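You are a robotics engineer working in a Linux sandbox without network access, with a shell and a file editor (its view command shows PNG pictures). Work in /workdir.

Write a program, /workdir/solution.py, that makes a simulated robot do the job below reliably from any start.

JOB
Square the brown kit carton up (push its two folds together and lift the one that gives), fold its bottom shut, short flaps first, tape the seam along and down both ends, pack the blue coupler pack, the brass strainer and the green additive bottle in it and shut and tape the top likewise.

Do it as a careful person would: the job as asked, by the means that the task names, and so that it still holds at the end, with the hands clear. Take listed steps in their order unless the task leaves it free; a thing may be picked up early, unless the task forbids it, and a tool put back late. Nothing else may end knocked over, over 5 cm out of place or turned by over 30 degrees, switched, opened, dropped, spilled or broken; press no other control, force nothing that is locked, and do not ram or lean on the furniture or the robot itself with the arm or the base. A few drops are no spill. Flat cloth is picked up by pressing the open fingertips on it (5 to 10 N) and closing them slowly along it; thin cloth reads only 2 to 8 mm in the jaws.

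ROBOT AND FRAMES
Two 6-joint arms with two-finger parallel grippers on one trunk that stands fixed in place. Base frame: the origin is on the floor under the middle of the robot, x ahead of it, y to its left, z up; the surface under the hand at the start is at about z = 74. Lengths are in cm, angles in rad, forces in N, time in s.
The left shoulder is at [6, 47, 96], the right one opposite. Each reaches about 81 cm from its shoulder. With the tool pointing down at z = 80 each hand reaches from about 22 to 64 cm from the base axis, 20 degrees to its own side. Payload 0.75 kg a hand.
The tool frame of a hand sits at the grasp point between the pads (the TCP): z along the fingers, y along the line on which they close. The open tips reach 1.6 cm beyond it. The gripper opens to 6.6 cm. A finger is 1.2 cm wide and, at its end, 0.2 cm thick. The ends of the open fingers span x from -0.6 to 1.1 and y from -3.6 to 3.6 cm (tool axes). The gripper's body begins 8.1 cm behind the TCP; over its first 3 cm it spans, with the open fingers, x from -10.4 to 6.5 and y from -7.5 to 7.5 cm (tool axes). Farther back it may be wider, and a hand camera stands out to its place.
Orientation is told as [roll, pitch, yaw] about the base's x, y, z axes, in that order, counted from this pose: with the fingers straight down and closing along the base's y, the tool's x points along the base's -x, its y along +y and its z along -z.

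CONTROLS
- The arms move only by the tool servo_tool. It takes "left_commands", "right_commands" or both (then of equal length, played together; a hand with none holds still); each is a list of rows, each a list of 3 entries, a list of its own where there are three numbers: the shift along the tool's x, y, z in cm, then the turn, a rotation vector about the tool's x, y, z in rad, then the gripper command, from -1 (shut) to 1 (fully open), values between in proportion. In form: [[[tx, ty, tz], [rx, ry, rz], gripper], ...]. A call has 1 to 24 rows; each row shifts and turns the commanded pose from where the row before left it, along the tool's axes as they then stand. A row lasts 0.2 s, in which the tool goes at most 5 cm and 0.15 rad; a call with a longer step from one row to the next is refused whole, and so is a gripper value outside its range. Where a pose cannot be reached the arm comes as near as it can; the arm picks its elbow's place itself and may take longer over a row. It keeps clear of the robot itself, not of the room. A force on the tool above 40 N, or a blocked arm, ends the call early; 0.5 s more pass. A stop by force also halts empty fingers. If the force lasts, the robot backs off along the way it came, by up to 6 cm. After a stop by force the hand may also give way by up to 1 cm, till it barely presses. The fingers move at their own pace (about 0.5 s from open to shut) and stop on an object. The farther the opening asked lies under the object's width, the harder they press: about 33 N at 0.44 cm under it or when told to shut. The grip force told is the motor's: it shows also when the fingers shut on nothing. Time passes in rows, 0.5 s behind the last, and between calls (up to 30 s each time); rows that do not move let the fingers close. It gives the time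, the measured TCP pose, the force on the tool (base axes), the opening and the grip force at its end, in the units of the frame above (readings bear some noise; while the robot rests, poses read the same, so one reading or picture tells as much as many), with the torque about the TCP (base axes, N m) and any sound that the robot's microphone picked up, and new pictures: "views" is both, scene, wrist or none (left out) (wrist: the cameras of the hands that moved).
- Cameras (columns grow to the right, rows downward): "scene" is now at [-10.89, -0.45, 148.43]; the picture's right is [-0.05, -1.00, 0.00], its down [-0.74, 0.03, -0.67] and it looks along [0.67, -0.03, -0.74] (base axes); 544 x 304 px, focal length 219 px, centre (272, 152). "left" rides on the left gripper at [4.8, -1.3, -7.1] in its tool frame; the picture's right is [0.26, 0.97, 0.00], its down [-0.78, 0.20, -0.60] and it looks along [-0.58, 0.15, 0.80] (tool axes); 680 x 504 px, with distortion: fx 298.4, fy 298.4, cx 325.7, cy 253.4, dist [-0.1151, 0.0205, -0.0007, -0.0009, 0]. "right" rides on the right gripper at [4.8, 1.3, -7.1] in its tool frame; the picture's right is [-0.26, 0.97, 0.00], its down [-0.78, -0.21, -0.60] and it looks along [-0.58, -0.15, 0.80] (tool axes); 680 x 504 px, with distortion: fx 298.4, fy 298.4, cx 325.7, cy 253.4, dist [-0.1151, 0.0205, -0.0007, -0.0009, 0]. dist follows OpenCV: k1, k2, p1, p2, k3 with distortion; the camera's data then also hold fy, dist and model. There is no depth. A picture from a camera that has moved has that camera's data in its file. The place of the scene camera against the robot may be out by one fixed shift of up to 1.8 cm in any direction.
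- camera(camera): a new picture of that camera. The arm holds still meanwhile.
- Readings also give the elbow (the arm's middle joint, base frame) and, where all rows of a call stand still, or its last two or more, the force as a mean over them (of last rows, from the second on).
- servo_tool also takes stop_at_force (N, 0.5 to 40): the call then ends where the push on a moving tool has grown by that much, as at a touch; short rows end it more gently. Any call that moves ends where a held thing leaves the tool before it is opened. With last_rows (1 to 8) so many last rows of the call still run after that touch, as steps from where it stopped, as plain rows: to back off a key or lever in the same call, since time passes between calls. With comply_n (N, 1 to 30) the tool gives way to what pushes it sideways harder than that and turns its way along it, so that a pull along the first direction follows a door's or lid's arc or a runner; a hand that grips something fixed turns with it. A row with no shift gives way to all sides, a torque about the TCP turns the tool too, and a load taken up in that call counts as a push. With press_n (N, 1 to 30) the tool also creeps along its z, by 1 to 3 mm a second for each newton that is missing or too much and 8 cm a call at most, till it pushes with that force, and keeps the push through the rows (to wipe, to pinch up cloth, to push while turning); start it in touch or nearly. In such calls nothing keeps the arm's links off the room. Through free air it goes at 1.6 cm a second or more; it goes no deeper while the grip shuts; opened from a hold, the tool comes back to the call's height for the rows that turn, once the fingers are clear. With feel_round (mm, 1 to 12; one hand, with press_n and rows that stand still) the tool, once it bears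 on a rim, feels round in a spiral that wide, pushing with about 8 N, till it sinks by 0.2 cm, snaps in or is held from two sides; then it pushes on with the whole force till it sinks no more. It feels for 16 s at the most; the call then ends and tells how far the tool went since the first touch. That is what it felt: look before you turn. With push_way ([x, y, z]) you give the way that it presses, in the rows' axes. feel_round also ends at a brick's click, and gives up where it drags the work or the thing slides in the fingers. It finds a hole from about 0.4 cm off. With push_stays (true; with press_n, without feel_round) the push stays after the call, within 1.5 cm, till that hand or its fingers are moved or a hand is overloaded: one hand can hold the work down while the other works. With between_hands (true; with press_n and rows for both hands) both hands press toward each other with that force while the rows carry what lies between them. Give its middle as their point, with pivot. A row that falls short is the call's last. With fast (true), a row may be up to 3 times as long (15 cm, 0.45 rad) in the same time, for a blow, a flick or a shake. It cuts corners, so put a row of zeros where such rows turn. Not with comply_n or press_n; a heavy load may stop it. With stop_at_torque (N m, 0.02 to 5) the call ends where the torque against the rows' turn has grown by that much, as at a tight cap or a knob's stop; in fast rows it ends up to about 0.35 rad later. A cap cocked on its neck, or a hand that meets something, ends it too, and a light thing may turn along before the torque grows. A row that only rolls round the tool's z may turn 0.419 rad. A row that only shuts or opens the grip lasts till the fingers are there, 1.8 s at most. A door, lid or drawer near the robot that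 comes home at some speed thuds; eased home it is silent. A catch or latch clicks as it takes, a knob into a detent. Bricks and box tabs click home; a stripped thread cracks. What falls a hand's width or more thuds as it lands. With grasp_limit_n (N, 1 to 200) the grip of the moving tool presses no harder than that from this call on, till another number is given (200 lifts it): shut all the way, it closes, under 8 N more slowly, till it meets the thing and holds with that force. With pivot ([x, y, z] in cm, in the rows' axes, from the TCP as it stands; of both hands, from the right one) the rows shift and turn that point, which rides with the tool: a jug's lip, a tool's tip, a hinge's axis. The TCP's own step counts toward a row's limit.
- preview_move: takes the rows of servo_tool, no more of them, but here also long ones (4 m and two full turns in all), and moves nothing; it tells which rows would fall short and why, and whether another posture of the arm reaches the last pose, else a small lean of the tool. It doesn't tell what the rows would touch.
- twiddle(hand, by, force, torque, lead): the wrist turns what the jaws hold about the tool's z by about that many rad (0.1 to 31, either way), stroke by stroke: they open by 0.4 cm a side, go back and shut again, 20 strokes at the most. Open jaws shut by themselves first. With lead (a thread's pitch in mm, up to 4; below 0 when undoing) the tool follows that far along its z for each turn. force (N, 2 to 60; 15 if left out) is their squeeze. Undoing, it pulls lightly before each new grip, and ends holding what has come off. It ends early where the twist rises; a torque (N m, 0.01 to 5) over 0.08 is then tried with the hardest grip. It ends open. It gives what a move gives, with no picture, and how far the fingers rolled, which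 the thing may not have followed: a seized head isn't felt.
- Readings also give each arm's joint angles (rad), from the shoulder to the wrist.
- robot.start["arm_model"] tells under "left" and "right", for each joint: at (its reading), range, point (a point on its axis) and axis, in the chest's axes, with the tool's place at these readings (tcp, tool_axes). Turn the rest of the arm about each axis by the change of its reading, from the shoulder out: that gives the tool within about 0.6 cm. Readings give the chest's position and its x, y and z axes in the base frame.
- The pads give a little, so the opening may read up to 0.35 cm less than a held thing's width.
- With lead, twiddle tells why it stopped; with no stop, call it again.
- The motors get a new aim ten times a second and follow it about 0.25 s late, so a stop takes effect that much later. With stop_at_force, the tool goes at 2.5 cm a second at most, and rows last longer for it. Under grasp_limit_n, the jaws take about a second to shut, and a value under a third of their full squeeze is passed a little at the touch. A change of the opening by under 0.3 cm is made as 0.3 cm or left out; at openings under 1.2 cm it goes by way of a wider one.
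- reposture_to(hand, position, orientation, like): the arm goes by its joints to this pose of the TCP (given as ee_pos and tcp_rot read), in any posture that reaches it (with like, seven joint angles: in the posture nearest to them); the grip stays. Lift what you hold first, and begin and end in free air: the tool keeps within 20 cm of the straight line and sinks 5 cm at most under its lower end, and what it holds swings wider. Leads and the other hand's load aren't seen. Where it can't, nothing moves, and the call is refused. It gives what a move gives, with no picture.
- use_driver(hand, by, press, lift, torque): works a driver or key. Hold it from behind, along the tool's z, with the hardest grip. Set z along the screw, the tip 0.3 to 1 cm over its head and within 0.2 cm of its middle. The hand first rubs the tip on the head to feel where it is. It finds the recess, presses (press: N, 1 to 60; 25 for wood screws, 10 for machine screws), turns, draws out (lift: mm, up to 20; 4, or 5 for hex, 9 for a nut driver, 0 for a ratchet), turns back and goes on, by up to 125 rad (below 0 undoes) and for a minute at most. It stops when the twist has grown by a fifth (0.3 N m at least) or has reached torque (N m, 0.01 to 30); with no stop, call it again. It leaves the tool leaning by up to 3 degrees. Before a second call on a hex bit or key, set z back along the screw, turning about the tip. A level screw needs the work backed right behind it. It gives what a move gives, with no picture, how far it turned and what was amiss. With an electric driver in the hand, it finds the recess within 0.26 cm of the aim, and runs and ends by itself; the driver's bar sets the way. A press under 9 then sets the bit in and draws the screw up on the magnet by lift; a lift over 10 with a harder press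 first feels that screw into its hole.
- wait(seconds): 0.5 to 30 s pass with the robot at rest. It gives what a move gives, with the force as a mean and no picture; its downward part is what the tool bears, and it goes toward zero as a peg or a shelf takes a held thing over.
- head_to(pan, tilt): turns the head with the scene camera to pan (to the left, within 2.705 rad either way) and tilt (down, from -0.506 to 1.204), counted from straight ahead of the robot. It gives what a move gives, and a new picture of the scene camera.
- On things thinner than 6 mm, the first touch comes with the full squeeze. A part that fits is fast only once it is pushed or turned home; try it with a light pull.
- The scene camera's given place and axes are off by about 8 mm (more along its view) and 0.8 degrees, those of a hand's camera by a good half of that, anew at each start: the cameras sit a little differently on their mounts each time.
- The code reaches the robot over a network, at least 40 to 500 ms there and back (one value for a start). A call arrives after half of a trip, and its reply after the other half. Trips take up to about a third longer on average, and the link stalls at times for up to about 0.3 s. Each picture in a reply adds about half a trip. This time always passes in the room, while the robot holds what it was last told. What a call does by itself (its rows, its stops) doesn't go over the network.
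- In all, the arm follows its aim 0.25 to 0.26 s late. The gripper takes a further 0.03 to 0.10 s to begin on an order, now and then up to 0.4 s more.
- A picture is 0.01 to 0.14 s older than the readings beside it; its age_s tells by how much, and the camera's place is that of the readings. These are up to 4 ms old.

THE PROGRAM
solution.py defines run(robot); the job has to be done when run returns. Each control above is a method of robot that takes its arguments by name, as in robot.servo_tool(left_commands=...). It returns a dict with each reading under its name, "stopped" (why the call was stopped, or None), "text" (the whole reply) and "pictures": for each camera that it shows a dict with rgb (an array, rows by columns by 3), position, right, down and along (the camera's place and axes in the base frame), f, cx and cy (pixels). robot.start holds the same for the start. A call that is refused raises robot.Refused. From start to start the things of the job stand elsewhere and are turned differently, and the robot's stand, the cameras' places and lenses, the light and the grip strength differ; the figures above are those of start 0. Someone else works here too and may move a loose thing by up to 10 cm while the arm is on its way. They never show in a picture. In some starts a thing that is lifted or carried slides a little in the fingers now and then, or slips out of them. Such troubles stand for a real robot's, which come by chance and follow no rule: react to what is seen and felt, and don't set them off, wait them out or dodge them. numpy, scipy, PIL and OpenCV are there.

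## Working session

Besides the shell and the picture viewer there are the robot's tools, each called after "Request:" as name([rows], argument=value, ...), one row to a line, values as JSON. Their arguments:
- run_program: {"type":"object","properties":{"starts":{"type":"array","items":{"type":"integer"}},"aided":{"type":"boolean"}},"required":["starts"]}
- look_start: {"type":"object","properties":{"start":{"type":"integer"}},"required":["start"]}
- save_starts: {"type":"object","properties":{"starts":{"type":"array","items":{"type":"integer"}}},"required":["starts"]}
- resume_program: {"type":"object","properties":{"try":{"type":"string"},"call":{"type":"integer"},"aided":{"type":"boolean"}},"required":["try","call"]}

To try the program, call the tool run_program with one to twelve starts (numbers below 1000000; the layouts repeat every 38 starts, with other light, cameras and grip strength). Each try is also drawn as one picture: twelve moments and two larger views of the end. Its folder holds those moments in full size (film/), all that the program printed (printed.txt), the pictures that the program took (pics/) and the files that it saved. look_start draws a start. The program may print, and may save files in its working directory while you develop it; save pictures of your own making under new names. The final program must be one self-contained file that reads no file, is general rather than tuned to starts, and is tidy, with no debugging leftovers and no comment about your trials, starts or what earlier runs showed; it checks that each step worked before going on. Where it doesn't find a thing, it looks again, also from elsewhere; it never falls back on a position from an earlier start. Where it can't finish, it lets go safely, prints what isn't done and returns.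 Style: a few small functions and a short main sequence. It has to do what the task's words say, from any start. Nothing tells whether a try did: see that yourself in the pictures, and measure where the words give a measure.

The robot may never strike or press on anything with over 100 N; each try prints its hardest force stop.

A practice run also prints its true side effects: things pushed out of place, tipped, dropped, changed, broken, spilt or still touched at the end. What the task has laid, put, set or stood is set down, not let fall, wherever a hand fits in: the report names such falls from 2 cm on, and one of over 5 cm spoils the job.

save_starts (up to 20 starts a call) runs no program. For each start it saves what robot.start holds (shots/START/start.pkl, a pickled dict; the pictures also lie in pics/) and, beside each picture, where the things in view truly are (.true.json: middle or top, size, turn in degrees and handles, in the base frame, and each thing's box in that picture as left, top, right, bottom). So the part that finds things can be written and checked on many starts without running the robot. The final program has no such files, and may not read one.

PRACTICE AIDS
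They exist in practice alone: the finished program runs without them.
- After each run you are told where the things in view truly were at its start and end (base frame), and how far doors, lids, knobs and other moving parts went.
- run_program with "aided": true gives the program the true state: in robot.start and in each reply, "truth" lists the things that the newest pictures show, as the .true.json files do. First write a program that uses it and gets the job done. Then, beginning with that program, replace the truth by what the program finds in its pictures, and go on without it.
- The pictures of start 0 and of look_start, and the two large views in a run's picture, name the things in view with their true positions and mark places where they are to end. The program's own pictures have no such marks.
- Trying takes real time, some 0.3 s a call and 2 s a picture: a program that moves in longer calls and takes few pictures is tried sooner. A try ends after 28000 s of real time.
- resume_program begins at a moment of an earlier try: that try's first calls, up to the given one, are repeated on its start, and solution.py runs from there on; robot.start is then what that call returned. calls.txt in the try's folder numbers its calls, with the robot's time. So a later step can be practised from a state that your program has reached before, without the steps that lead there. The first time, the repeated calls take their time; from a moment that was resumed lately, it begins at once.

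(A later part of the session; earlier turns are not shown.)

```bash
cd /workdir; cat dev/kin.py dev/vis.py dev/mot.py
```

```text
import itertools
from collections import namedtuple
from contextlib import suppress
from dataclasses import dataclass

import numpy as np
from numpy.linalg import inv
from scipy.ndimage import map_coordinates
import cv2
from scipy.spatial.transform import Rotation

TABLE = 74.0
SIDE = {'left': 1.0, 'right': -1.0}
X, Y, Z = np.eye(3)
QUARTER = np.pi / 2
DOWN = np.diag([-1.0, 1.0, -1.0])
UPPER, BEND, FORE, HAND = 30.585, 0.196, 30.0, 19.97
LOW = np.array([-3.05, -1.81, 0.035, -3.05, -1.83, -3.05])
HIGH = np.array([3.05, 1.22, 3.10, 3.05, 2.19, 3.05])


def turn(axis, angle):
    """Rotation matrix about a unit axis."""
    return cv2.Rodrigues(np.asarray(axis, float) * float(angle))[0]


def rotvec(R):
    return Rotation.from_matrix(R).as_rotvec()


def unit(v):
    return np.asarray(v, float) / np.linalg.norm(v)


def wrap(a, period=2 * np.pi):
    return (a + period / 2) % period - period / 2


def frame(p, R=np.eye(3)):
    T = np.eye(4)
    T[:3, :3], T[:3, 3] = R, p
    return T


def chain(hand, q):
    """The joints' points and axes, and the tool frame, at the joint angles q."""
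    s = -SIDE[hand]
    shoulder = np.array([6.0, -47.0 * s, 96.0])
    A = turn(Z, s * q[0])
    B = A @ turn(Y, q[1] + q[2])
    C = B @ turn(Z, s * q[3]) @ turn(Y, q[4])
    elbow = shoulder + A @ turn(Y, q[1] + BEND)[:, 2] * UPPER
    wrist = elbow + B[:, 2] * FORE
    return (np.array([shoulder, shoulder, elbow, wrist, wrist, wrist]),
            np.array([s * Z, A[:, 1], A[:, 1], s * B[:, 2], C[:, 1], s * C[:, 2]]),
            frame(wrist + C[:, 2] * HAND, C @ turn(Z, s * q[5])))


def forward(hand, q):
    return chain(hand, q)[2]


def torques(hand, q, loads):
    """Joint torques (N m) of forces (base axes) that act at points of the tool frame."""
    points, axes, T = chain(hand, q)
    return sum((np.cross(T[:3] @ np.r_[at, 1] - points, force) * axes).sum(1) for at, force in loads) / 100


def own_weight(hand, q):
    points, axes, _ = chain(hand, q)
    elbow, wrist = (points[2:4] - points[0]) @ np.cross(axes[1], Z)
    links = [0, 0.0916 * elbow + 0.0368 * wrist, 0.0368 * (wrist - elbow), 0, 0, 0]
    return torques(hand, q, [([-1.5, 0, -11], -7.84 * Z)]) + links


def postures(hand, T):
    """The two elbow-up joint vectors that give the tool frame T; none if it is too far."""
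    s = -SIDE[hand]
    w = T[:3, 3] - HAND * T[:3, 2] - [6.0, -47.0 * s, 96.0]
    d = np.linalg.norm(w)
    if not 12 < d < UPPER + FORE - 0.1:
        return []
    yaw = np.arctan2(w[1], w[0])
    upper = np.arccos(w[2] / d) - np.arccos((UPPER ** 2 + d * d - FORE ** 2) / (2 * UPPER * d))
    fore = np.arccos(w[2] / d) + np.arccos((FORE ** 2 + d * d - UPPER ** 2) / (2 * FORE * d))
    M = (turn(Z, yaw) @ turn(Y, fore)).T @ T[:3, :3]
    a, b = np.arctan2(M[1, 2], M[0, 2]), np.arccos(np.clip(M[2, 2], -1, 1))
    c = np.arctan2(M[2, 1], -M[2, 0])
    arm = [s * yaw, upper - BEND, fore - upper + BEND]
    return [np.array(arm + [s * a, b, s * c]),
            np.array(arm + [wrap(s * a + np.pi), -b, wrap(s * c + np.pi)])]


def inverse(hand, T, near):
    options = postures(hand, T)
    return min(options, key=lambda q: np.abs(q - near).sum()) if options else None


def tool(p, along, closing):
    """Tool frame at p with the fingers along one direction, closing nearest to another."""
    z = unit(along)
    y = unit(np.asarray(closing, float) - z * np.dot(closing, z))
    return frame(p, np.column_stack([np.cross(y, z), y, z]))


def blend(A, B, t):
    return frame(A[:3, 3] + t * (B[:3, 3] - A[:3, 3]), A[:3, :3] @ turn(rotvec(A[:3, :3].T @ B[:3, :3]), t))


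# ---------------------------------------------------------------- pictures

def carry(T, points):
    return np.asarray(points, float) @ T[:3, :3].T + T[:3, 3]


def scatter(frames, points):
    """Each point carried by its own frame."""
    return np.einsum('nij,nj->ni', frames[:, :3, :3], points) + frames[:, :3, 3]


def nudge(x):
    """Frame from a shift and a rotation vector."""
    return frame(x[:3], turn(x[3:6], 1))


def on_table(x, y, yaw):
    return frame([x, y, TABLE], turn(Z, yaw))


def place_of(T):
    return np.array([T[0, 3], T[1, 3], np.arctan2(T[1, 0], T[0, 0])])


def joint_error(hand, q, cal):
    """True less read joint angles: fixed offsets, and a shoulder that bends under the arm."""
    return cal[6:12] + cal[12] * own_weight(hand, q) * np.eye(6)[1]


def true_pose(hand, q, cal):
    return forward(hand, q + joint_error(hand, q, cal))


class View:
    """One picture, its lens, and the colour maps that the searches run on."""

    def __init__(self, name, picture, q):
        self.name, self.q, self.rgb = name, q, picture['rgb']
        self.pose = frame(picture['position'], np.array([picture[k] for k in ('right', 'down', 'along')]).T)
        self.tool = np.eye(4) if q is None else forward(name, q)
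        self.mount = inv(self.tool) @ self.pose
        self.focal = np.array([picture['f'], picture.get('fy', picture['f'])])
        self.centre = np.array([picture['cx'], picture['cy']]) - 0.5
        self.dist = np.array(picture.get('dist', np.zeros(5)), float)
        smooth = cv2.GaussianBlur(self.rgb.astype(np.float32), (0, 0), 0.8)
        flat = smooth[::4, ::4].reshape(-1, 3)
        white = np.median(flat[flat.min(1) >= np.percentile(flat.min(1), 92)], axis=0)
        if np.ptp(white) > 0.25 * white.max():
            white = np.full(3, white.max())
        self.colour = smooth / white
        r, g, b = self.colour.transpose(2, 0, 1)
        self.bright = self.colour.max(2)
        self.brown = (r - b) / (r + b + 0.15)
        self.hue = cv2.cvtColor(cv2.GaussianBlur(self.colour.astype(np.float32), (0, 0), 0.8), cv2.COLOR_RGB2HSV)[..., 0]
        self.vivid = np.ptp(self.colour, axis=2) / (self.bright + 0.2)

    def correct(self, cal):
        """Take the camera's pose from a calibration."""
        c = cal[self.name]
        self.tool = np.eye(4) if self.q is None else true_pose(self.name, self.q, c)
        self.pose = self.tool @ self.mount @ nudge(c)
        return self

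    def pixels(self, points):
        d = (np.asarray(points, float) - self.pose[:3, 3]) @ self.pose[:3, :3]
        xy = d[..., :2] / np.maximum(d[..., 2:], 0.1)
        r = np.minimum((xy ** 2).sum(-1, keepdims=True), 4.0)
        k1, k2, p1, p2, _ = self.dist
        skew = np.array([p2, p1])
        return (xy * (1 + k1 * r + k2 * r * r + 2 * (xy @ skew)[..., None]) + r * skew) * self.focal + self.centre

    def rays(self, pixels):
        xy = (np.asarray(pixels, float).reshape(-1, 1, 2) - self.centre) / self.focal
        xy = cv2.undistortPointsIter(xy, np.eye(3), self.dist, None, None, (cv2.TERM_CRITERIA_COUNT, 20, 0))[:, 0]
        return np.column_stack([xy, np.ones(len(xy))]) @ self.pose[:3, :3].T

    def on_level(self, pixels, z):
        rays = self.rays(pixels)
        return self.pose[:3, 3] + rays * ((z - self.pose[2, 3]) / np.minimum(rays[:, 2:], -1e-3))


def sample(image, pixels):
    return map_coordinates(image, [pixels[..., 1], pixels[..., 0]], order=1, cval=np.nan)


def first_hit(eye, points, frames, halves):
    """Share of the way from the eye to each point at which the first box is met."""
    back = inv(frames)
    start = (back[:, :3, :3] @ eye + back[:, :3, 3])[:, None]
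    way = (points - eye) @ back[:, :3, :3].transpose(0, 2, 1) + 1e-9
    a, b = (-halves[:, None] - start) / way, (halves[:, None] - start) / way
    enter, leave = np.minimum(a, b).max(2), np.maximum(a, b).min(2)
    return np.where((enter < leave) & (enter > 0), enter, np.inf).min(0)


def outline(view, frames, halves, step=1.0):
    """Points on the silhouette of a set of boxes: box index, place in the box, pixel, outward normal."""
    eye, found = view.pose[:3, 3], []
    for i, (T, h) in enumerate(zip(frames, halves)):
        c = carry(inv(T), eye)
        for a, s, t in itertools.product(range(3), (-1, 1), (-1, 1)):
            corner, along = np.roll([0, s, t], a), np.eye(3)[a]
            if h[a] > 0.6 and np.count_nonzero(corner * c > h) == 1:
                p = corner * h + np.linspace(0.4 - h[a], h[a] - 0.4, int(2 * h[a] / step) + 1)[:, None] * along
                out = unit(np.cross(along, p[0] - c))
                out = T[:3, :3] @ out * np.sign(out @ corner)
                found.append((np.full(len(p), i), p, carry(T, p), np.tile(out, (len(p), 1))))
    index, local, world, out = (np.concatenate(v) for v in zip(*found))
    out *= np.linalg.norm(world - eye, axis=1, keepdims=True) / view.focal[0]
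    free = (world - eye) @ view.pose[:3, 2] > 2
    for gap in (0.3, 2.0, 5.0):
        free &= np.isinf(first_hit(eye, world + gap * out, frames, halves))
    pixel = view.pixels(world[free])
    tangent = view.pixels(world[free] + 0.01 * np.cross(out[free], world[free] - eye)) - pixel
    normal = tangent[:, ::-1] * [-1, 1] / np.linalg.norm(tangent, axis=1, keepdims=True)
    return index[free], local[free], pixel, normal


def brown_edges(view, pixel, normal, reach):
    """Where brown ends along each normal, and which of these edges are clear."""
    steps = np.arange(-reach - 3, reach + 3.1)
    line = pixel[:, None] + steps[:, None] * normal[:, None]
    brown, bright = sample(view.brown, line), sample(view.bright, line)
    blue = sample(view.colour[..., 2], line)
    drop = np.nan_to_num(brown[:, :-4] - brown[:, 4:])
    clear = (drop > 0.055) & (brown[:, :-4] > 0.09) & (brown[:, 4:] < 0.11) & (bright[:, 4:] > 0.42)
    score = np.nan_to_num(blue[:, 3:-1] - blue[:, 1:-3])
    best = np.clip((score * clear * (1 - 0.5 * np.abs(steps[2:-2]) / (reach + 1))).argmax(1), 1, score.shape[1] - 2)
    rows = np.arange(len(pixel))
    a, b, c = (score[rows, best + k] for k in (-1, 0, 1))
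    offset = steps[best + 2] + np.clip(0.5 * (a - c) / np.minimum(a - 2 * b + c, -1e-6), -0.5, 0.5)
    return pixel + offset[:, None] * normal, clear[rows, best] & (b > 0.03) & (b >= np.maximum(a, c))


def match(view, model, reach, edges=brown_edges):
    index, local, pixel, normal = outline(view, *model)
    seen, good = edges(view, pixel, normal, reach)
    return index[good], local[good], seen[good], normal[good]


def misfit(view, frames, matches):
    index, local, seen, normal = matches
    return ((view.pixels(scatter(frames[index], local)) - seen) * normal).sum(1)


def settle(residual, x, prior, spread, noise, rounds=3, trust=0.15):
    """Robust Gauss-Newton steps on pixel residuals, with a Gaussian prior."""
    x = np.array(x, float)
    for _ in range(rounds):
        r = residual(x)
        J = np.column_stack([(residual(x + d * 1e-3) - r) * 1e3 for d in np.diag(spread)])
        w = trust / (noise ** 2 + r ** 2)
        x -= spread * np.linalg.solve(J.T @ (J * w[:, None]) + np.eye(len(x)), J.T @ (w * r) + (x - prior) / spread)
    return x


# ---------------------------------------------------------------- the carton's shape

LENGTH, WIDTH, DEPTH, BOARD, FLAP, SLOT = 22.0, 15.0, 10.0, 0.36, 7.6, 0.35
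LYING = np.column_stack([X, -Z, Y])


def carton(T, angle=np.pi / 2, bottom=np.zeros(4), top=np.zeros(4)):
    """The twelve boards of the carton. Its frame has x along the seam and z from bottom to top;
    the walls are counted -x, -y, +x, +y, and a flap's angle grows as it is folded in."""
    slant = WIDTH / 2 * np.array([np.cos(angle), -np.sin(angle), 0])
    corners = [s * LENGTH / 2 * X + t * slant for s, t in ((-1, -1), (-1, 1), (1, 1), (1, -1), (-1, -1))]
    frames, halves = [], []
    for i, (a, b) in enumerate(zip(corners, corners[1:])):
        half, height = np.linalg.norm(b - a) / 2, DEPTH / 2 + BOARD * (0.5 + i % 2)
        R = turn(Z, np.arctan2(b[1] - a[1], b[0] - a[0]))
        wall = T @ frame((a + b) / 2 - R[:, 1] * BOARD / 2, R)
        frames.append(wall)
        halves.append([half, BOARD / 2, height])
        for end, fold in ((-1, bottom[i]), (1, top[i])):
            frames.append(wall @ frame(end * height * Z, turn(X, -end * fold)) @ frame(end * FLAP / 2 * Z))
            halves.append([half - SLOT, BOARD / 2, FLAP / 2])
    return np.array(frames), np.array(halves)


def lying(x, y, yaw, angle):
    """Frame of the carton on its long wall; x, y is the middle of that wall."""
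    return frame([x, y, TABLE + BOARD], turn(Z, yaw)) @ frame(WIDTH / 2 * np.array([np.cos(angle), 0, np.sin(angle)]), LYING)


# ---------------------------------------------------------------- motion

FRICTION = np.array([0.003, 0.017, 0.009, 0.003, 0.0055, 0.004])
SAG = np.array([0, 0.0033, 0.0018, 0.013, 0.011, 0])
GIVE = np.array([0.007, 0.004, 0.004, 0.0113, 0.008, 0.09])
TIP = np.array([0.3, 0, 1.6])
HULL = np.array([[x, s * y, z] for s in (-1, 1) for x, y, z in (
    (0.3, 3.6, 1.6), (2.7, 5.7, -4), (-2.7, 5.7, -4), (1.6, 7.5, -8), (-1.6, 7.5, -8), (6.4, 2.2, -8),
    (-10.2, 2.2, -9.8), (-11.2, 2.2, -12), (3, 3, -21), (-3, 3, -21))])
REST = np.array([0.1, -0.25, 1.85, 0, 1.3, 0])


class Stuck(Exception):
    """A step of the job can't be done."""


class Rig:
    """The robot, with its calibration and with moves to true poses in the base frame."""

    def __init__(self, robot):
        self.robot, self.reply = robot, robot.start
        self.cal = {'scene': np.zeros(6), 'left': np.zeros(13), 'right': np.zeros(13)}
        self.aim = {h: self.read_pose(h) for h in SIDE}
        self.goal = {h: self.joints(h) for h in SIDE}
        self.lead = {h: np.zeros(6) for h in SIDE}
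        self.grip = {h: 1.0 for h in SIDE}
        self.push = {h: np.zeros(3) for h in SIDE}
        self.point = {h: TIP for h in SIDE}
        self.load = {h: [] for h in SIDE}
        self.hull = {h: HULL for h in SIDE}
        self.tall = self.shape = self.carton = self.home = self.held = None
        self.kit = {}
        self.heard = ''

    def anchor(self, *hands):
        """Command the present poses outright, so that the commanded poses are known."""
        for hand in hands:
            self.relax(hand)
            q = self.goal[hand] - SAG * own_weight(hand, self.goal[hand])
            T = self.aim[hand] = forward(hand, q)
            try:
                self.reply = self.robot.reposture_to(hand=hand, position=T[:3, 3].tolist(), like=np.insert(q, 2, 0).tolist(),
                                                     orientation=Rotation.from_matrix(T[:3, :3] @ DOWN).as_euler('xyz').tolist())
            except self.robot.Refused:
                self.aim[hand] = self.read_pose(hand)

    def read_pose(self, hand):
        return frame(self.reply[hand + '_ee_pos'], Rotation.from_euler('xyz', self.reply[hand + '_tcp_rot']).as_matrix() @ DOWN)

    def joints(self, hand):
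        return np.delete(self.reply[hand + '_joint angles'], 2)

    def pose(self, hand):
        return true_pose(hand, self.joints(hand), self.cal[hand])

    def target(self, hand):
        return true_pose(hand, self.goal[hand], self.cal[hand])

    def tip(self, hand):
        return carry(self.pose(hand), TIP)

    def lag(self, hand):
        """How far the fingertips are from where they were sent."""
        return self.tip(hand) - carry(self.target(hand), TIP)

    def views(self):
        return [View(n, p, self.joints(n) if n in SIDE else None).correct(self.cal) for n, p in self.reply['pictures'].items()]

    def look(self, name):
        picture = self.robot.camera(camera=name)['pictures'][name]
        return View(name, picture, self.joints(name) if name in SIDE else None).correct(self.cal)

    def solve(self, hand, T, near):
        q = inverse(hand, T, near)
        if q is None:
            raise Stuck('the %s hand cannot reach %s' % (hand, T[:3, 3].round(1)))
        return np.clip(q - joint_error(hand, q, self.cal[hand]), LOW, HIGH)

    def track(self, hand, q, stop):
        """Joint vectors on the way to a stop: straight to a frame, or by the joints to a joint vector."""
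        if stop.ndim == 1:
            return np.linspace(q, stop, 13)
        start, path = true_pose(hand, q, self.cal[hand]), [q]
        for t in np.linspace(0, 1, 13)[1:]:
            path.append(self.solve(hand, blend(start, stop, t), path[-1]))

    def plan(self, stops, speed):
        """One joint vector a row for each hand; the hands pass their stops together."""
        paths = {h: [self.goal[h]] for h in stops}
        for k in range(max(map(len, stops.values()))):
            for h, s in stops.items():
                paths[h].extend(self.track(h, paths[h][-1], s[min(k, len(s) - 1)])[1:])
        cost = 1e-6
        for h, path in paths.items():
            T = np.array([forward(h, q) for q in path])
            D = inv(T[:-1]) @ T[1:]
            cost = np.maximum.reduce([cost + np.zeros(len(D)), np.linalg.norm(D[:, :3, 3], axis=1) / (0.2 * speed),
                                      np.linalg.norm(rotvec(D[:, :3, :3]), axis=1) / min(0.11, 0.012 * speed),
                                      np.abs(np.diff(path, axis=0)).max(1) / 0.15])
        clock = np.r_[0, np.cumsum(cost)]
        ticks = np.linspace(0, clock[-1], int(np.ceil(clock[-1])) + 1)[1:]
        return {h: np.column_stack([np.interp(ticks, clock, j) for j in np.transpose(p)]) for h, p in paths.items()}

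    def rows(self, hand, path, pushes):
        """Servo rows along a joint path, led by what friction, weight and the wanted push hold back."""
        rows = []
        for q, self.push[hand] in zip(path, pushes):
            step = q - self.goal[hand]
            most = np.minimum(10 * np.abs(step), 1.3 * FRICTION)
            self.lead[hand] = self.lead[hand] + np.clip(np.sign(step) * FRICTION - self.lead[hand], -most, most)
            strain = GIVE * torques(hand, q, [(self.point[hand], self.push[hand])] + self.load[hand]) - SAG * own_weight(hand, q)
            D = inv(self.aim[hand]) @ forward(hand, np.clip(q + self.lead[hand] + strain, LOW, HIGH))
            shift, spin = D[:3, 3], rotvec(D[:3, :3])
            shift, spin = shift / max(1, np.linalg.norm(shift) / 4.95), spin / max(1, np.linalg.norm(spin) / 0.149)
            self.goal[hand], self.aim[hand] = q, self.aim[hand] @ nudge(np.r_[shift, spin])
            rows.append([shift.tolist(), spin.tolist(), float(self.grip[hand])])
        return rows

    def attempt(self, left=None, right=None, speed=18.0, views='none', rest=0, push=None, **options):
        """Move one or both hands through their stops. False if the robot stopped on the way."""
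        stops = {h: s if isinstance(s, list) else [s] for h, s in (('left', left), ('right', right)) if s is not None}
        paths = {h: np.vstack([p] + [p[-1]] * rest) for h, p in self.plan(stops, speed).items()}
        count = len(next(iter(paths.values())))
        share = np.minimum(np.arange(1, count + 1) / (count - rest), 1)[:, None]
        pushes = {h: self.push[h] * (1 - share) + (push or self.push).get(h, self.push[h]) * share for h in stops}
        self.heard = ''
        for k in range(0, count, 24):
            commands = {h + '_commands': self.rows(h, p[k:k + 24], pushes[h][k:k + 24]) for h, p in paths.items()}
            self.reply = self.robot.servo_tool(views=views if k + 24 >= count else 'none', **commands, **options)
            self.heard += self.reply.get('heard', '')
            if self.reply['stopped'] or any('out of reach' in key for key in self.reply):
                self.anchor(*SIDE)
                return False
        return True

    def move(self, tries=1, **motion):
        if not any(self.attempt(**motion) for _ in range(tries)):
            raise Stuck('an arm was stopped on its way')

    def floor(self, points):
        """The height under which a travelling hand might meet something."""
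        x = points[:, 0]
        height = np.maximum(np.where(x < 22, 13.0, 9.5), np.minimum(1.6 * (x - 58), 30) * (np.abs(points[:, 1] + 20) < 38))
        if self.tall is not None:
            U, extent = self.tall
            height = np.maximum(height, (extent[2] + 1.5) * (np.abs(carry(inv(U), points))[:, :2] < extent[:2] + 5).all(1))
        return TABLE + height

    def clear_path(self, hand, end):
        """Joint vectors to the end: over everything on the table, and off the other arm's side."""
        def hull(q):
            return carry(true_pose(hand, q, self.cal[hand]), self.hull[hand])
        path = np.linspace(self.goal[hand], end, 13)
        inmost = min(4, *((SIDE[hand] * hull(q)[:, 1]).min() - 1 for q in path[[0, -1]]))
        lift = np.zeros(len(path))
        for k, q in enumerate(path):
            while (SIDE[hand] * hull(q)[:, 1]).min() < inmost:
                q[0] -= 0.02
            while lift[k] < 1 and (lambda p: (p[:, 2] < self.floor(p)).any())(hull(q - lift[k] * np.eye(6)[1])):
                lift[k] += 0.02
        path[:, 1] -= np.minimum(np.maximum.accumulate(lift), np.maximum.accumulate(lift[::-1])[::-1])
        return [*path, end]

    def travel(self, speed=22.0, views='none', **ways):
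        """Take hands through free air to joint vectors, or to the first frames of the ways that they are to follow."""
        ends = {h: self.posture(h, w) if isinstance(w, list) else w for h, w in ways.items()}
        self.move(speed=speed, views=views, rest=int(views != 'none'), **{h: self.clear_path(h, q) for h, q in ends.items()})
        for h, q in ends.items():
            if np.abs(self.joints(h) - q).max() > 1.5:
                raise Stuck('the %s wrist took another posture' % h)

    def posture(self, hand, way):
        """The joint vector at the first frame from which the whole way is followed best."""
        def cost(q):
            path = [q]
            for T in way[1:]:
                path.extend(self.track(hand, path[-1], T))
            pinched = np.maximum(0.12 - np.minimum(path - LOW, HIGH - path), 0).max(0).sum()
            return 200 * pinched + np.abs(q - self.goal[hand]).sum() + np.abs(q[3:]).sum() / 2
        options = [self.solve(hand, way[0], q) for q in postures(hand, way[0]) or [self.goal[hand]]]
        return min(options, key=cost)

    def trim(self, *hands, within=0.15):
        """Work off what friction and load have left of the last move."""
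        for _ in range(3):
            off = [h for h in hands if np.linalg.norm((self.pose(h) - self.target(h))[:3, 3]) > within]
            if not off:
                break
            for h in off:
                error = self.goal[h] - self.joints(h)
                pull = np.where(error * self.lead[h] < 0, np.sign(error) * FRICTION * 0.8, self.lead[h] + error)
                self.lead[h] = np.where(np.abs(error) > 0.0015, pull, self.lead[h])
            self.move(rest=1, **{h: self.goal[h] for h in off})

    def relax(self, *hands):
        """Stop pressing: aim at where the hands are."""
        for h in hands:
            self.goal[h], self.lead[h], self.push[h] = self.joints(h), np.zeros(6), np.zeros(3)

    def jaws(self, force=200, **openings):
        """Set the openings in cm and wait for the fingers."""
        self.grip.update({h: w / 3.3 - 1 for h, w in openings.items()})
        return self.attempt(rest=3, grasp_limit_n=force, **{h: self.goal[h] for h in openings})

    def width(self, hand):
        return self.reply[hand + '_grip_width']


def tips(p, along, camera):
    """Tool frame with the fingertips at p, pointing along one direction, the camera toward another."""
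    return tool(p, along, np.cross(along, camera)) @ frame(-TIP)


def eased(hand, T, reach=58.5, point=TIP):
    """The tool frame leant about its fingertips, or another point, toward the shoulder till the arm reaches it."""
    shoulder, pivot = np.array([6.0, 47.0 * SIDE[hand], 96.0]), carry(T, point)
    for _ in range(120):
        wrist = carry(T, -HAND * Z)
        if np.linalg.norm(wrist - shoulder) < reach:
            break
        T = frame(pivot, turn(unit(np.cross(pivot - wrist, pivot - shoulder)), 0.01)) @ frame(-pivot) @ T
    return T


def gaze(hand, eye, target, roll):
    """Tool frame that puts the hand's camera at eye, with the target seen just clear of the fingers."""
    camera = np.array([4.8, -1.3 * SIDE[hand], -7.1])
    line = tool(camera, [-0.2, 0.05 * SIDE[hand], 1], Y)
    return tool(eye, np.subtract(target, eye), Y) @ frame(0, turn(Z, roll)) @ inv(line)
```

```bash
cd /workdir; cat dev/fit.py dev/cal.py dev/box.py dev/pick.py
```

```text
# ---------------------------------------------------------------- the loose things

COMPASS = np.array([np.cos(np.arange(24) * np.pi / 12), np.sin(np.arange(24) * np.pi / 12)])
ANY_YAW = np.arange(12) * np.pi / 6


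def block(xs, ys, zs):
    return np.array(list(itertools.product(xs, ys, zs)), float)


def rod(a, b, radius, sides=6):
    """Corners of a prism from a to b."""
    R = tool(0, np.subtract(b, a), Z + 1e-3 * Y)[:3, :3]
    ring = np.array([radius * R @ turn(Z, 2 * np.pi * k / sides)[:, 0] for k in range(sides)])
    return np.vstack([ring + a, ring + b])


@dataclass(eq=False)
class Thing:
    """A loose thing: its colour, half size, coloured parts, ways to rest, and grips (point, axis, width)."""
    name: str
    hues: tuple
    vivid: tuple
    half: tuple
    parts: list
    rests: list = (np.eye(3),)
    grips: list = ()


Sighting = namedtuple('Sighting', 'misfit frame seen sure')
PACK = Thing('blue coupler pack', (200, 240), (0.2, 1), (4.5, 2.4, 1.7), [block((-4.5, 4.5), (-2.4, 2.4), (-1.7, 1.7))],
             [np.eye(3), turn(X, QUARTER), turn(Y, QUARTER)], [(0.6 * Z, Y, 4.8), (0 * Z, Z, 3.4)])
STRAINER = Thing('brass strainer', (39, 54), (0.15, 1), (2.6, 2.35, 1.2),
                 [np.vstack([rod([-2.6, -1, 0], [2.6, -1, 0], 1.27), rod([1.0, 1.3, 0], [1.3, 1.8, 0], 0.87)])],
                 [np.eye(3), turn(X, np.pi)], [(-0.8 * Y, X, 5.2), ([-1.8, -1, 0], Y, 2.7)])
BOTTLE = Thing('green additive bottle', (105, 165), (0.07, 1), (2.5, 1.6, 3.9),
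               [np.vstack([block((-2.5, 2.5), (-0.85, 0.85), (-3.5, 1.8)), block((-1.8, 1.8), (-1.55, 1.55), (-3.5, 1.8))])],
               [np.eye(3), turn(X, QUARTER), turn(Y, QUARTER)], [(0.4 * Z, Y, 3.2), (0.4 * Z, X, 5.0)])
GUN = Thing('tape gun', (-14, 14), (0.25, 1), (15.35, 6.25, 2.9),
            [rod([3.3, 0.85, 2.4], [3.3, 0.85, 2.45], 3.63, 24), block((-15.35, -2.7), (-2.67, -0.63), (-2.0, 1.2))])
SHEET = Thing('flat carton', (26, 42), (0.14, 0.38), (18.5, 13.1, 0.45), [block((-11, 26), (-13.1, 13.1), (-0.45, 0.45))])
KIT = (PACK, STRAINER, BOTTLE)


def patches(view, thing):
    """For each patch of a thing's colour: how far it reaches each way, and where nothing cuts it off."""
    (low, high), (dull, gaudy) = thing.hues, thing.vivid
    mask = ((view.hue - low) % 360 < high - low) & (view.vivid > dull) & (view.vivid < gaudy)
    mask = cv2.morphologyEx(mask.astype(np.uint8), cv2.MORPH_CLOSE, np.ones((3, 3)))
    cover = cv2.erode(((view.bright < 0.33) & (view.vivid < 0.12)).astype(np.uint8), np.ones((3, 3)))
    cover = cv2.dilate(cover, np.ones((11, 11)), borderType=cv2.BORDER_CONSTANT, borderValue=1)
    found = []
    for line in cv2.findContours(mask, cv2.RETR_LIST, cv2.CHAIN_APPROX_NONE)[0]:
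        if cv2.contourArea(line, True) < -12:
            far = line[(line[:, 0] @ COMPASS).argmax(0), 0]
            found.append([(far * COMPASS.T).sum(1) + 0.5, 1 - cover[far[:, 1], far[:, 0]]])
    return np.reshape(found, (-1, 2, 24))


def reaches(view, thing, T):
    return np.array([(view.pixels(carry(T, p)) @ COMPASS).max(0) for p in thing.parts])


def fit_thing(view, found, thing, T, spread):
    """Move a thing's frame till its parts fill the nearest patches."""
    def residual(x):
        return reaches(view, thing, T @ nudge(x)) + x[6] - seen
    x = prior = np.zeros(7)
    scale = view.focal[0] / np.linalg.norm(T[:3, 3] - view.pose[:3, 3])
    seen, sure = found[np.abs(reaches(view, thing, T)[:, None] - found[:, 0]).sum(2).argmin(1)].transpose(1, 0, 2)
    for noise in (1.0, 0.3, 0.1):
        x = settle(lambda x: (residual(x) * sure).ravel(), x, prior, np.r_[spread, 1] + 1e-6, noise * scale, 2, 20 * noise)
    off = residual(x) / scale
    return Sighting(np.minimum(np.where(sure, np.abs(off), np.maximum(-off, 0.35)), 2).mean(), T @ nudge(x), seen, sure)


def resting(thing, R):
    """A thing's frame, turned by R, over the point that it rests on."""
    return frame(np.abs(R[2]) @ thing.half * Z, R)


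def find_thing(view, thing, yaws=ANY_YAW, level=TABLE):
    """The best sighting of a thing on the table, or None where the view doesn't show it."""
    found, sightings = patches(view, thing), []
    for (reach, _), (tumbled, R) in itertools.product(found, enumerate(thing.rests)):
        rest = resting(thing, R)
        part = carry(rest, thing.parts[0])
        middle = view.on_level(COMPASS @ reach / 12, level + part[:, 2].mean())[0]
        size = reach.mean() / (view.pixels(part - part.mean(0) + middle) @ COMPASS).max(0).mean()
        if 0.55 < size < 1.5 and 18 < middle[0] < 76 and abs(middle[1]) < 85:
            for yaw in yaws:
                start = frame(middle, turn(Z, yaw)) @ frame(-part.mean(0)) @ rest
                s = fit_thing(view, found, thing, start, np.r_[9 - 9 * np.abs(R[2]), np.abs(R[2])])
                sightings.append(s._replace(misfit=s.misfit + 0.07 * bool(tumbled)))
    return min((s for s in sightings if s.misfit < 0.4), key=lambda s: s.misfit, default=None)


# ---------------------------------------------------------------- calibration

FLAT = 0.035
FLAT_YAWS = np.radians([-130, -90, -50])
FINGERTIPS = np.array([[0.8, -3.3, 1.6], [0.8, 3.3, 1.6]])
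ARM_SPREAD = np.r_[[0.4] * 3, [0.008] * 3, 0.02, 0.015, 0.015, 0.05, 0.03, 0.04, 0.001]
SURVEY = {'left': [((25, 13, 113), 0.7), ((49, 20, 105), 1.8), ((37, 38, 100), -0.7), ((49, 40, 113), -0.7), ((34, 18, 113), -1.4)],
          'right': [((49, -42, 104), -1.9), ((26, -21, 106), -0.5), ((25, -27, 105), 1.2), ((33, -50, 102), 2.1), ((51, -43, 104), 0.9)]}


def fingertips(views):
    """Pixels of the open fingers' corners: the fingers are what stays dark in all of a hand's views."""
    view = views[0]
    dark = cv2.morphologyEx((np.max([v.bright for v in views], axis=0) < 0.55).astype(np.uint8), cv2.MORPH_OPEN, np.ones((3, 3)))
    pixels, corners = np.argwhere(dark)[:, ::-1], []
    for guess, way in zip(view.pixels(carry(view.tool, FINGERTIPS)), ([0.7, -1], [-0.7, -1])):
        near = np.vstack([pixels[np.linalg.norm(pixels - guess, axis=1) < 55], guess - np.multiply(way, 55)])
        corners.append(near[np.argsort(near @ way)[-3:]].mean(0) + np.multiply(way, 0.9))
    return np.array(corners)


def adjust(views):
    """Fit joint offsets and camera mounts to the fingertips, the loose things and the flat carton's edges."""
    scene, marks = views[-1], []
    for thing, yaws in ((SHEET, FLAT_YAWS), (PACK, ANY_YAW), (STRAINER, ANY_YAW), (GUN, ANY_YAW)):
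        seen = [(v, s) for v in views for s in [find_thing(v, thing, yaws)] if s]
        if seen:
            middle = np.median([s.frame[:3, 3] for _, s in seen], axis=0)
            seen = sorted(seen, key=lambda pair: pair[1].misfit + 0.03 * np.linalg.norm(pair[1].frame[:3, 3] - middle))
            marks.append((thing, [(v, s) for v, s in seen if np.linalg.norm((s.frame - seen[0][1].frame)[:3, 3]) < 10]))
    if not marks or marks[0][0] is not SHEET:
        return None
    hands = [[v for v in views if v.name == h] for h in SIDE]
    corners = [fingertips(own) for own in hands]

    def unpack(x):
        cal = {'scene': x[:6], 'left': x[6:19], 'right': x[19:32]}
        for view in views:
            view.correct(cal)
        return cal, x[32:].reshape(-1, 3)

    def residual(x):
        places = unpack(x)[1]
        parts = [np.repeat(own[0].pixels(carry(own[0].tool, FINGERTIPS)) - c, 40) / 2 for own, c in zip(hands, corners)]
        for (thing, seen), place in list(zip(marks, places))[bool(matches):]:
            parts += [((reaches(v, thing, on_table(*place)) - s.seen) * s.sure).ravel() * 0.7 for v, s in seen]
        frames = carton(lying(*places[0], FLAT), FLAT)[0]
        return np.concatenate(parts + [misfit(v, frames, m) for v, m in zip(views, matches)])

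    x = prior = np.r_[np.zeros(32), np.ravel([place_of(seen[0][1].frame) for _, seen in marks])]
    spread, matches = np.r_[[1.5] * 3, [0.015] * 3, ARM_SPREAD, ARM_SPREAD, [5, 5, 0.3] * len(marks)], []
    for noise in (12, 5, 2):
        x = settle(residual, x, prior, spread, noise, 2, 0.1 * noise)
    for reach in (10, 6, 4):
        model = carton(lying(*unpack(x)[1][0], FLAT), FLAT)
        matches = [match(v, model, 3 if v is scene else reach) for v in views]
        x = settle(residual, x, prior, spread, reach / 7, 2)
    cal, places = unpack(x)
    frames = carton(lying(*places[0], FLAT), FLAT)[0]
    close = {v: np.count_nonzero(np.abs(misfit(v, frames, m)) < 1.5) for v, m in zip(views, matches)}
    return cal if all(sum(close[v] > 20 for v in own) >= 3 for own in hands) else None


def calibrate(rig):
    """Look at the table from several postures to learn where the hands and cameras truly are."""
    rig.anchor(*SIDE)
    rig.reply = rig.robot.head_to(pan=-0.1, tilt=0.76)
    sheet = find_thing(rig.views()[0], SHEET, FLAT_YAWS)
    for _ in range(4):
        middle, views = np.clip(sheet.frame[:3, 3] if sheet else [42, -15, TABLE], [31, -34, 0], [54, -2, 99]) - 7.5 * Y, []
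        for k in range(5):
            rig.move(views='wrist', rest=1, speed=22, **{h: postures(h, gaze(h, SURVEY[h][k][0], middle, SURVEY[h][k][1]))[0] for h in SIDE})
            views += rig.views()
        views.append(rig.look('scene'))
        before, sheet = sheet, find_thing(views[-1], SHEET, FLAT_YAWS)
        if sheet and (not before or np.abs(sheet.frame - before.frame).max() < 1.5):
            cal = adjust(views)
            if cal:
                rig.cal = cal
                return
    raise Stuck('the flat carton was not found')


# ---------------------------------------------------------------- finding the carton

def tube(x):
    """The carton on its long wall: x, y, yaw and the angle of its end walls."""
    return carton(lying(*x), x[3])


def upended(x):
    """The carton standing on its open top flaps: x, y, yaw and the four flaps that are up."""
    return carton(on_table(*x[:3]) @ frame(13.15 * Z), top=x[3:])


def upright(x):
    """The carton standing on its shut bottom: x, y, yaw and the four flaps that are up."""
    return carton(on_table(*x[:3]) @ frame(5.7 * Z), bottom=np.full(4, np.pi / 2), top=x[3:])


OPEN, SHUT, SPREAD = np.zeros(4), np.full(4, QUARTER), np.array([0, -0.85, 0, -0.85])
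FOLDS = [OPEN, SHUT * [1, 0, 1, 0], SHUT * [1, 0.5, 1, 0.5], SHUT]
FORMS = {tube: [[FLAT], [0.4], [0.9], [1.4]], upended: FOLDS, upright: FOLDS + [SPREAD, SPREAD + FOLDS[1]]}


def seek(view, shape, x):
    """Shift and turn the carton to where its outline best parts brown from the rest."""
    brown = np.clip((view.brown - 0.04) / 0.08, 0, 1) * (view.bright > 0.2)
    clear = (1 - brown) * np.where(view.bright > 0.42, 1, 0.5)
    shifts, best = block(*[np.arange(-13, 13.1)] * 2, [0]), (0, x)
    for swing in np.linspace(-0.8, 0.8, 21):
        model = shape(x + swing * np.eye(len(x))[2])
        index, local, _, normal = outline(view, *model, 2.0)
        pixel = view.pixels(scatter(model[0][index], local) + shifts[:, None])
        score = np.nan_to_num(sample(brown, pixel - 3 * normal) * sample(clear, pixel + 3 * normal)).mean(1)
        score -= 0.004 * np.linalg.norm(shifts, axis=1) + 0.1 * abs(swing)
        if score.max() > best[0]:
            best = score.max(), x + np.r_[shifts[score.argmax(), :2], swing, np.zeros(len(x) - 3)]
    return best[1]


def locate(view, shape, guess, bend=0.15):
    """The share of the carton's outline that a scene view bears out, and its measures, from a guess at them."""
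    x = prior = seek(view, shape, np.array(guess, float))
    spread = np.r_[2, 2, 0.15, np.full(len(x) - 3, bend)]
    for reach in (9, 6, 4, 3, 3):
        matches = match(view, shape(x), reach)
        x = settle(lambda x: misfit(view, shape(x)[0], matches), x, prior, spread, reach / 4, 2, 0.5)
    _, _, pixel, normal = outline(view, *shape(x))
    inside, outside = pixel - 3 * normal, pixel + 3 * normal
    shown = np.count_nonzero((sample(view.bright, outside) > 0.45) & (sample(view.bright, inside) > 0.35))
    close = np.count_nonzero(np.abs(misfit(view, shape(x)[0], matches)) < 1.5)
    return close / max(45, shown), x


# ---------------------------------------------------------------- picking and placing

PLATE = (frame([0, 0, 80]), (19, 60, 5))
LOOKOUTS = [('left', (30, 28, 110), (45, 22)), ('left', (34, 10, 112), (48, 0)), ('left', (40, 16, 110), (26, 8)),
            ('right', (30, -48, 110), (44, -52))]


def search(rig, thing):
    """Frame of a thing on the table, from the scene camera or else from a hand's."""
    seen = find_thing(rig.look('scene'), thing)
    for hand, eye, aim in LOOKOUTS:
        if not seen:
            rig.travel(views='both', **{'left': REST, 'right': REST, hand: [gaze(hand, eye, (*aim, TABLE), 0)]})
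            seen = best_sighting(rig.views(), thing)
    if not seen:
        raise Stuck('the %s is not to be seen' % thing.name)
    return seen.frame


def best_sighting(views, thing):
    return min(filter(None, (find_thing(v, thing) for v in views)), key=lambda s: s.misfit, default=None)


def hand_points(opening):
    """Points all over the hand, in its tool frame."""
    taper = [(z, min((1.6 - z) / 5.6, 1)) for z in np.arange(1.6, -8, -0.8)]
    half = np.vstack([block((-0.25 - 2.45 * k, 0.8 + 1.9 * k), [opening / 2 + 0.2 + 2.1 * k], [z]) for z, k in taper] + [
        block((-1.6, 1.6), np.arange(0.5, 7.6), (-8, -9.9)), block(np.arange(2.4, 6.5), [2.2], (-7.2, -9.2)),
        block(np.arange(-11, -2), [2.2], (-9.8, -13.6)), block((-2.5, 2.5), [2.5], np.arange(-21, -10))])
    return np.vstack([half, half * [1, -1, 1]])


def thing_points(thing):
    return block(*[np.linspace(-h, h, 5) for h in thing.half])


def room(points, boxes):
    """The least distance of the points from the boxes."""
    frames, halves = (np.array(v) for v in zip(*boxes))
    return (np.abs((points - frames[:, None, :3, 3]) @ frames[:, :3, :3]) - halves[:, None]).max(2).min()


def squeeze(points, boxes):
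    """A cost that grows as the points near the boxes."""
    return 3 * np.exp(-2 * room(points, boxes))


def grasps(thing, T):
    """Ways to take a thing that lies at T, the plainest first: awkwardness, tool frame and width."""
    found = []
    for point, axis, width in thing.grips:
        closing = T[:3, :3] @ axis
        if abs(closing[2]) < 0.1:
            for side, pitch, roll in itertools.product((-1, 1), np.linspace(-0.64, 0.64, 9), np.linspace(-0.24, 0.24, 5)):
                G = tool(carry(T, point), -Z, side * closing) @ frame(0, turn(X, roll) @ turn(Y, pitch)) @ frame(0.75 * Z - TIP)
                lowest = carry(G, HULL)[:, 2].min()
                awkward = 0.1 * np.linalg.norm(point) + 4 * abs(roll) + 0.6 * pitch ** 2
                found.append((awkward, frame(max(TABLE + 0.45 - lowest, 0) * Z) @ G, width))
    return sorted(found, key=lambda g: g[0])


def effort(way, points, boxes):
    """The cost of a way to the left hand, and the turn of its wrist at the start."""
    joints = np.array([(postures('left', T) or [HIGH])[0] for T in way])
    if (joints[:, 2:] < [0.55, -2, 0.2, -2.8]).any() or (joints[:, 2:] > [3, 2, 2, 2.8]).any():
        return np.inf, 0
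    return squeeze(np.vstack([carry(T, points) for T in way]), boxes), joints[0] @ [1, 0, 0, -1, 0, -1]


def plan_transfer(thing, T, spots, boxes, near):
    """The best tool frames to take a thing at T and to set it on one of the spots, and its width; or None."""
    rest = resting(thing, max(thing.rests, key=lambda R: R[2] @ T[2, :3]))
    places = [(worse + squeeze(carry(spot @ rest, thing_points(thing)), boxes), spot @ rest) for worse, spot in spots]
    best = 9, None
    for awkward, G, width in grasps(thing, T):
        taking, wrist = effort([G, G @ frame(-9 * Z)], hand_points(6.6), boxes)
        taking += awkward + 0.2 * max(carry(G, HULL)[:, 0].max() - max(58, T[0, 3] + 3), 0) * (T[1, 3] < 30)
        taking += 0.04 * np.linalg.norm((G - near)[:3, :3])
        for worse, P in places:
            if taking + worse < best[0]:
                down = P @ inv(T) @ G
                setting, turned = effort([down] + [eased('left', frame(h * Z) @ down) for h in (5, 11)],
                                         hand_points(min(width + 1.2, 6.6)), boxes)
                cost = taking + worse + setting + 0.05 * abs(turned - wrist)
                if cost < best[0] and abs(turned - wrist) < 2.6:
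                    best = cost, (G, down, width)
    return best[1]


def drag(rig, hand, start, end):
    """Press the open fingertips on a thing and slide it over the table."""
    rig.grip[hand] = 1
    rig.travel(**{hand: [eased(hand, frame(8 * Z) @ start), start, end]})
    rig.move(speed=10, **{hand: frame(0.6 * Z) @ start})
    rig.move(speed=1.5, push={hand: -9 * Z}, **{hand: start})
    rig.move(speed=7, rest=1, **{hand: end})
    rig.move(speed=3, push={hand: 0 * Z}, **{hand: frame(Z) @ end})
    rig.move(**{hand: eased(hand, frame(10 * Z) @ end)})


def hover(rig, thing, spots, boxes):
    """Hold the left hand over a thing till its own camera sees it where the plan has it."""
    rig.grip['left'], fresh = 1, False
    for _ in range(7):
        T = rig.kit[thing]
        plan = plan_transfer(thing, T, spots, boxes, rig.target('left'))
        if plan is None:
            toward = unit([6 - T[0, 3], 47 - T[1, 3], 0])
            top = eased('left', tips(T[:3, 3] + (T[2, 3] - TABLE) * Z, -Z, toward))
            drag(rig, 'left', top, frame(7 * toward) @ top)
            rig.kit[thing], fresh = frame(7 * toward) @ T, False
            continue
        above = plan[0] @ frame(-9 * Z)
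        if fresh and np.linalg.norm((above - rig.target('left'))[:3] * [5, 5, 5, 1]) < 3:
            return plan
        rig.travel(views='wrist', left=rig.solve('left', above, postures('left', above)[0]))
        fresh = find_thing(rig.views()[0], thing)
        if not fresh:
            rig.travel(left=REST)
        rig.kit[thing] = fresh.frame if fresh else search(rig, thing)
    raise Stuck('the hand finds no way to the %s' % thing.name)


def way_over(start, end, points, boxes):
    """Tool frames from over the start to over the end, just high enough to pass the boxes."""
    level = [blend(start, end, t) for t in np.linspace(0, 1, 13)]
    lifts = [1 + max([1.5] + [h for h in range(3, 22, 2) if room(carry(frame(h * Z) @ T, points), boxes) < 2]) for T in level]
    lifts = np.maximum.accumulate(np.maximum(lifts, lifts[1:] + [0]))
    ups = [frame(h * Z) @ T for h, T in zip(lifts, level)] + [frame(h * Z) @ end for h in np.linspace(lifts[-1], 2.5, 4)]
    return [eased('left', T, 59.3) for T in ups]


def transfer(rig, thing, spots, boxes):
    """Pick a thing up with the left hand and set it down on one of the spots."""
    boxes = boxes + [PLATE] + [(T, other.half) for other, T in rig.kit.items() if other is not thing]
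    G, down, width = hover(rig, thing, spots, boxes)
    rig.move(speed=10, rest=1, views='wrist', left=[G @ frame(-8 * Z), G @ frame(-3.5 * Z)])
    seen = find_thing(rig.views()[0], thing)
    if seen and np.linalg.norm((seen.frame - rig.kit[thing])[:3, 3]) > 2:
        raise Stuck('the %s has been moved' % thing.name)
    rig.trim('left')
    rig.move(speed=6, left=G)
    rig.jaws(force=13, left=0)
    if abs(rig.width('left') - width) > 0.9:
        raise Stuck('the %s was not grasped' % thing.name)
    inside = inv(G) @ rig.kit[thing]
    way = way_over(G, down, np.vstack([hand_points(width), carry(inside, thing_points(thing))]), boxes)
    rig.move(speed=14, left=way[:-3])
    rig.move(speed=9, rest=1, left=way[-3:])
    rig.trim('left')
    rig.move(speed=4, rest=1, left=down)
    if abs(rig.width('left') - width) > 0.9:
        raise Stuck('the %s slipped out of the hand' % thing.name)
    rig.jaws(left=min(width + 1.2, 6.6))
    rig.kit[thing] = down @ inside
    rig.move(speed=10, left=way[:-5:-1] + [eased('left', frame(max(way[-4][2, 3] - down[2, 3], 8) * Z) @ down)])
```

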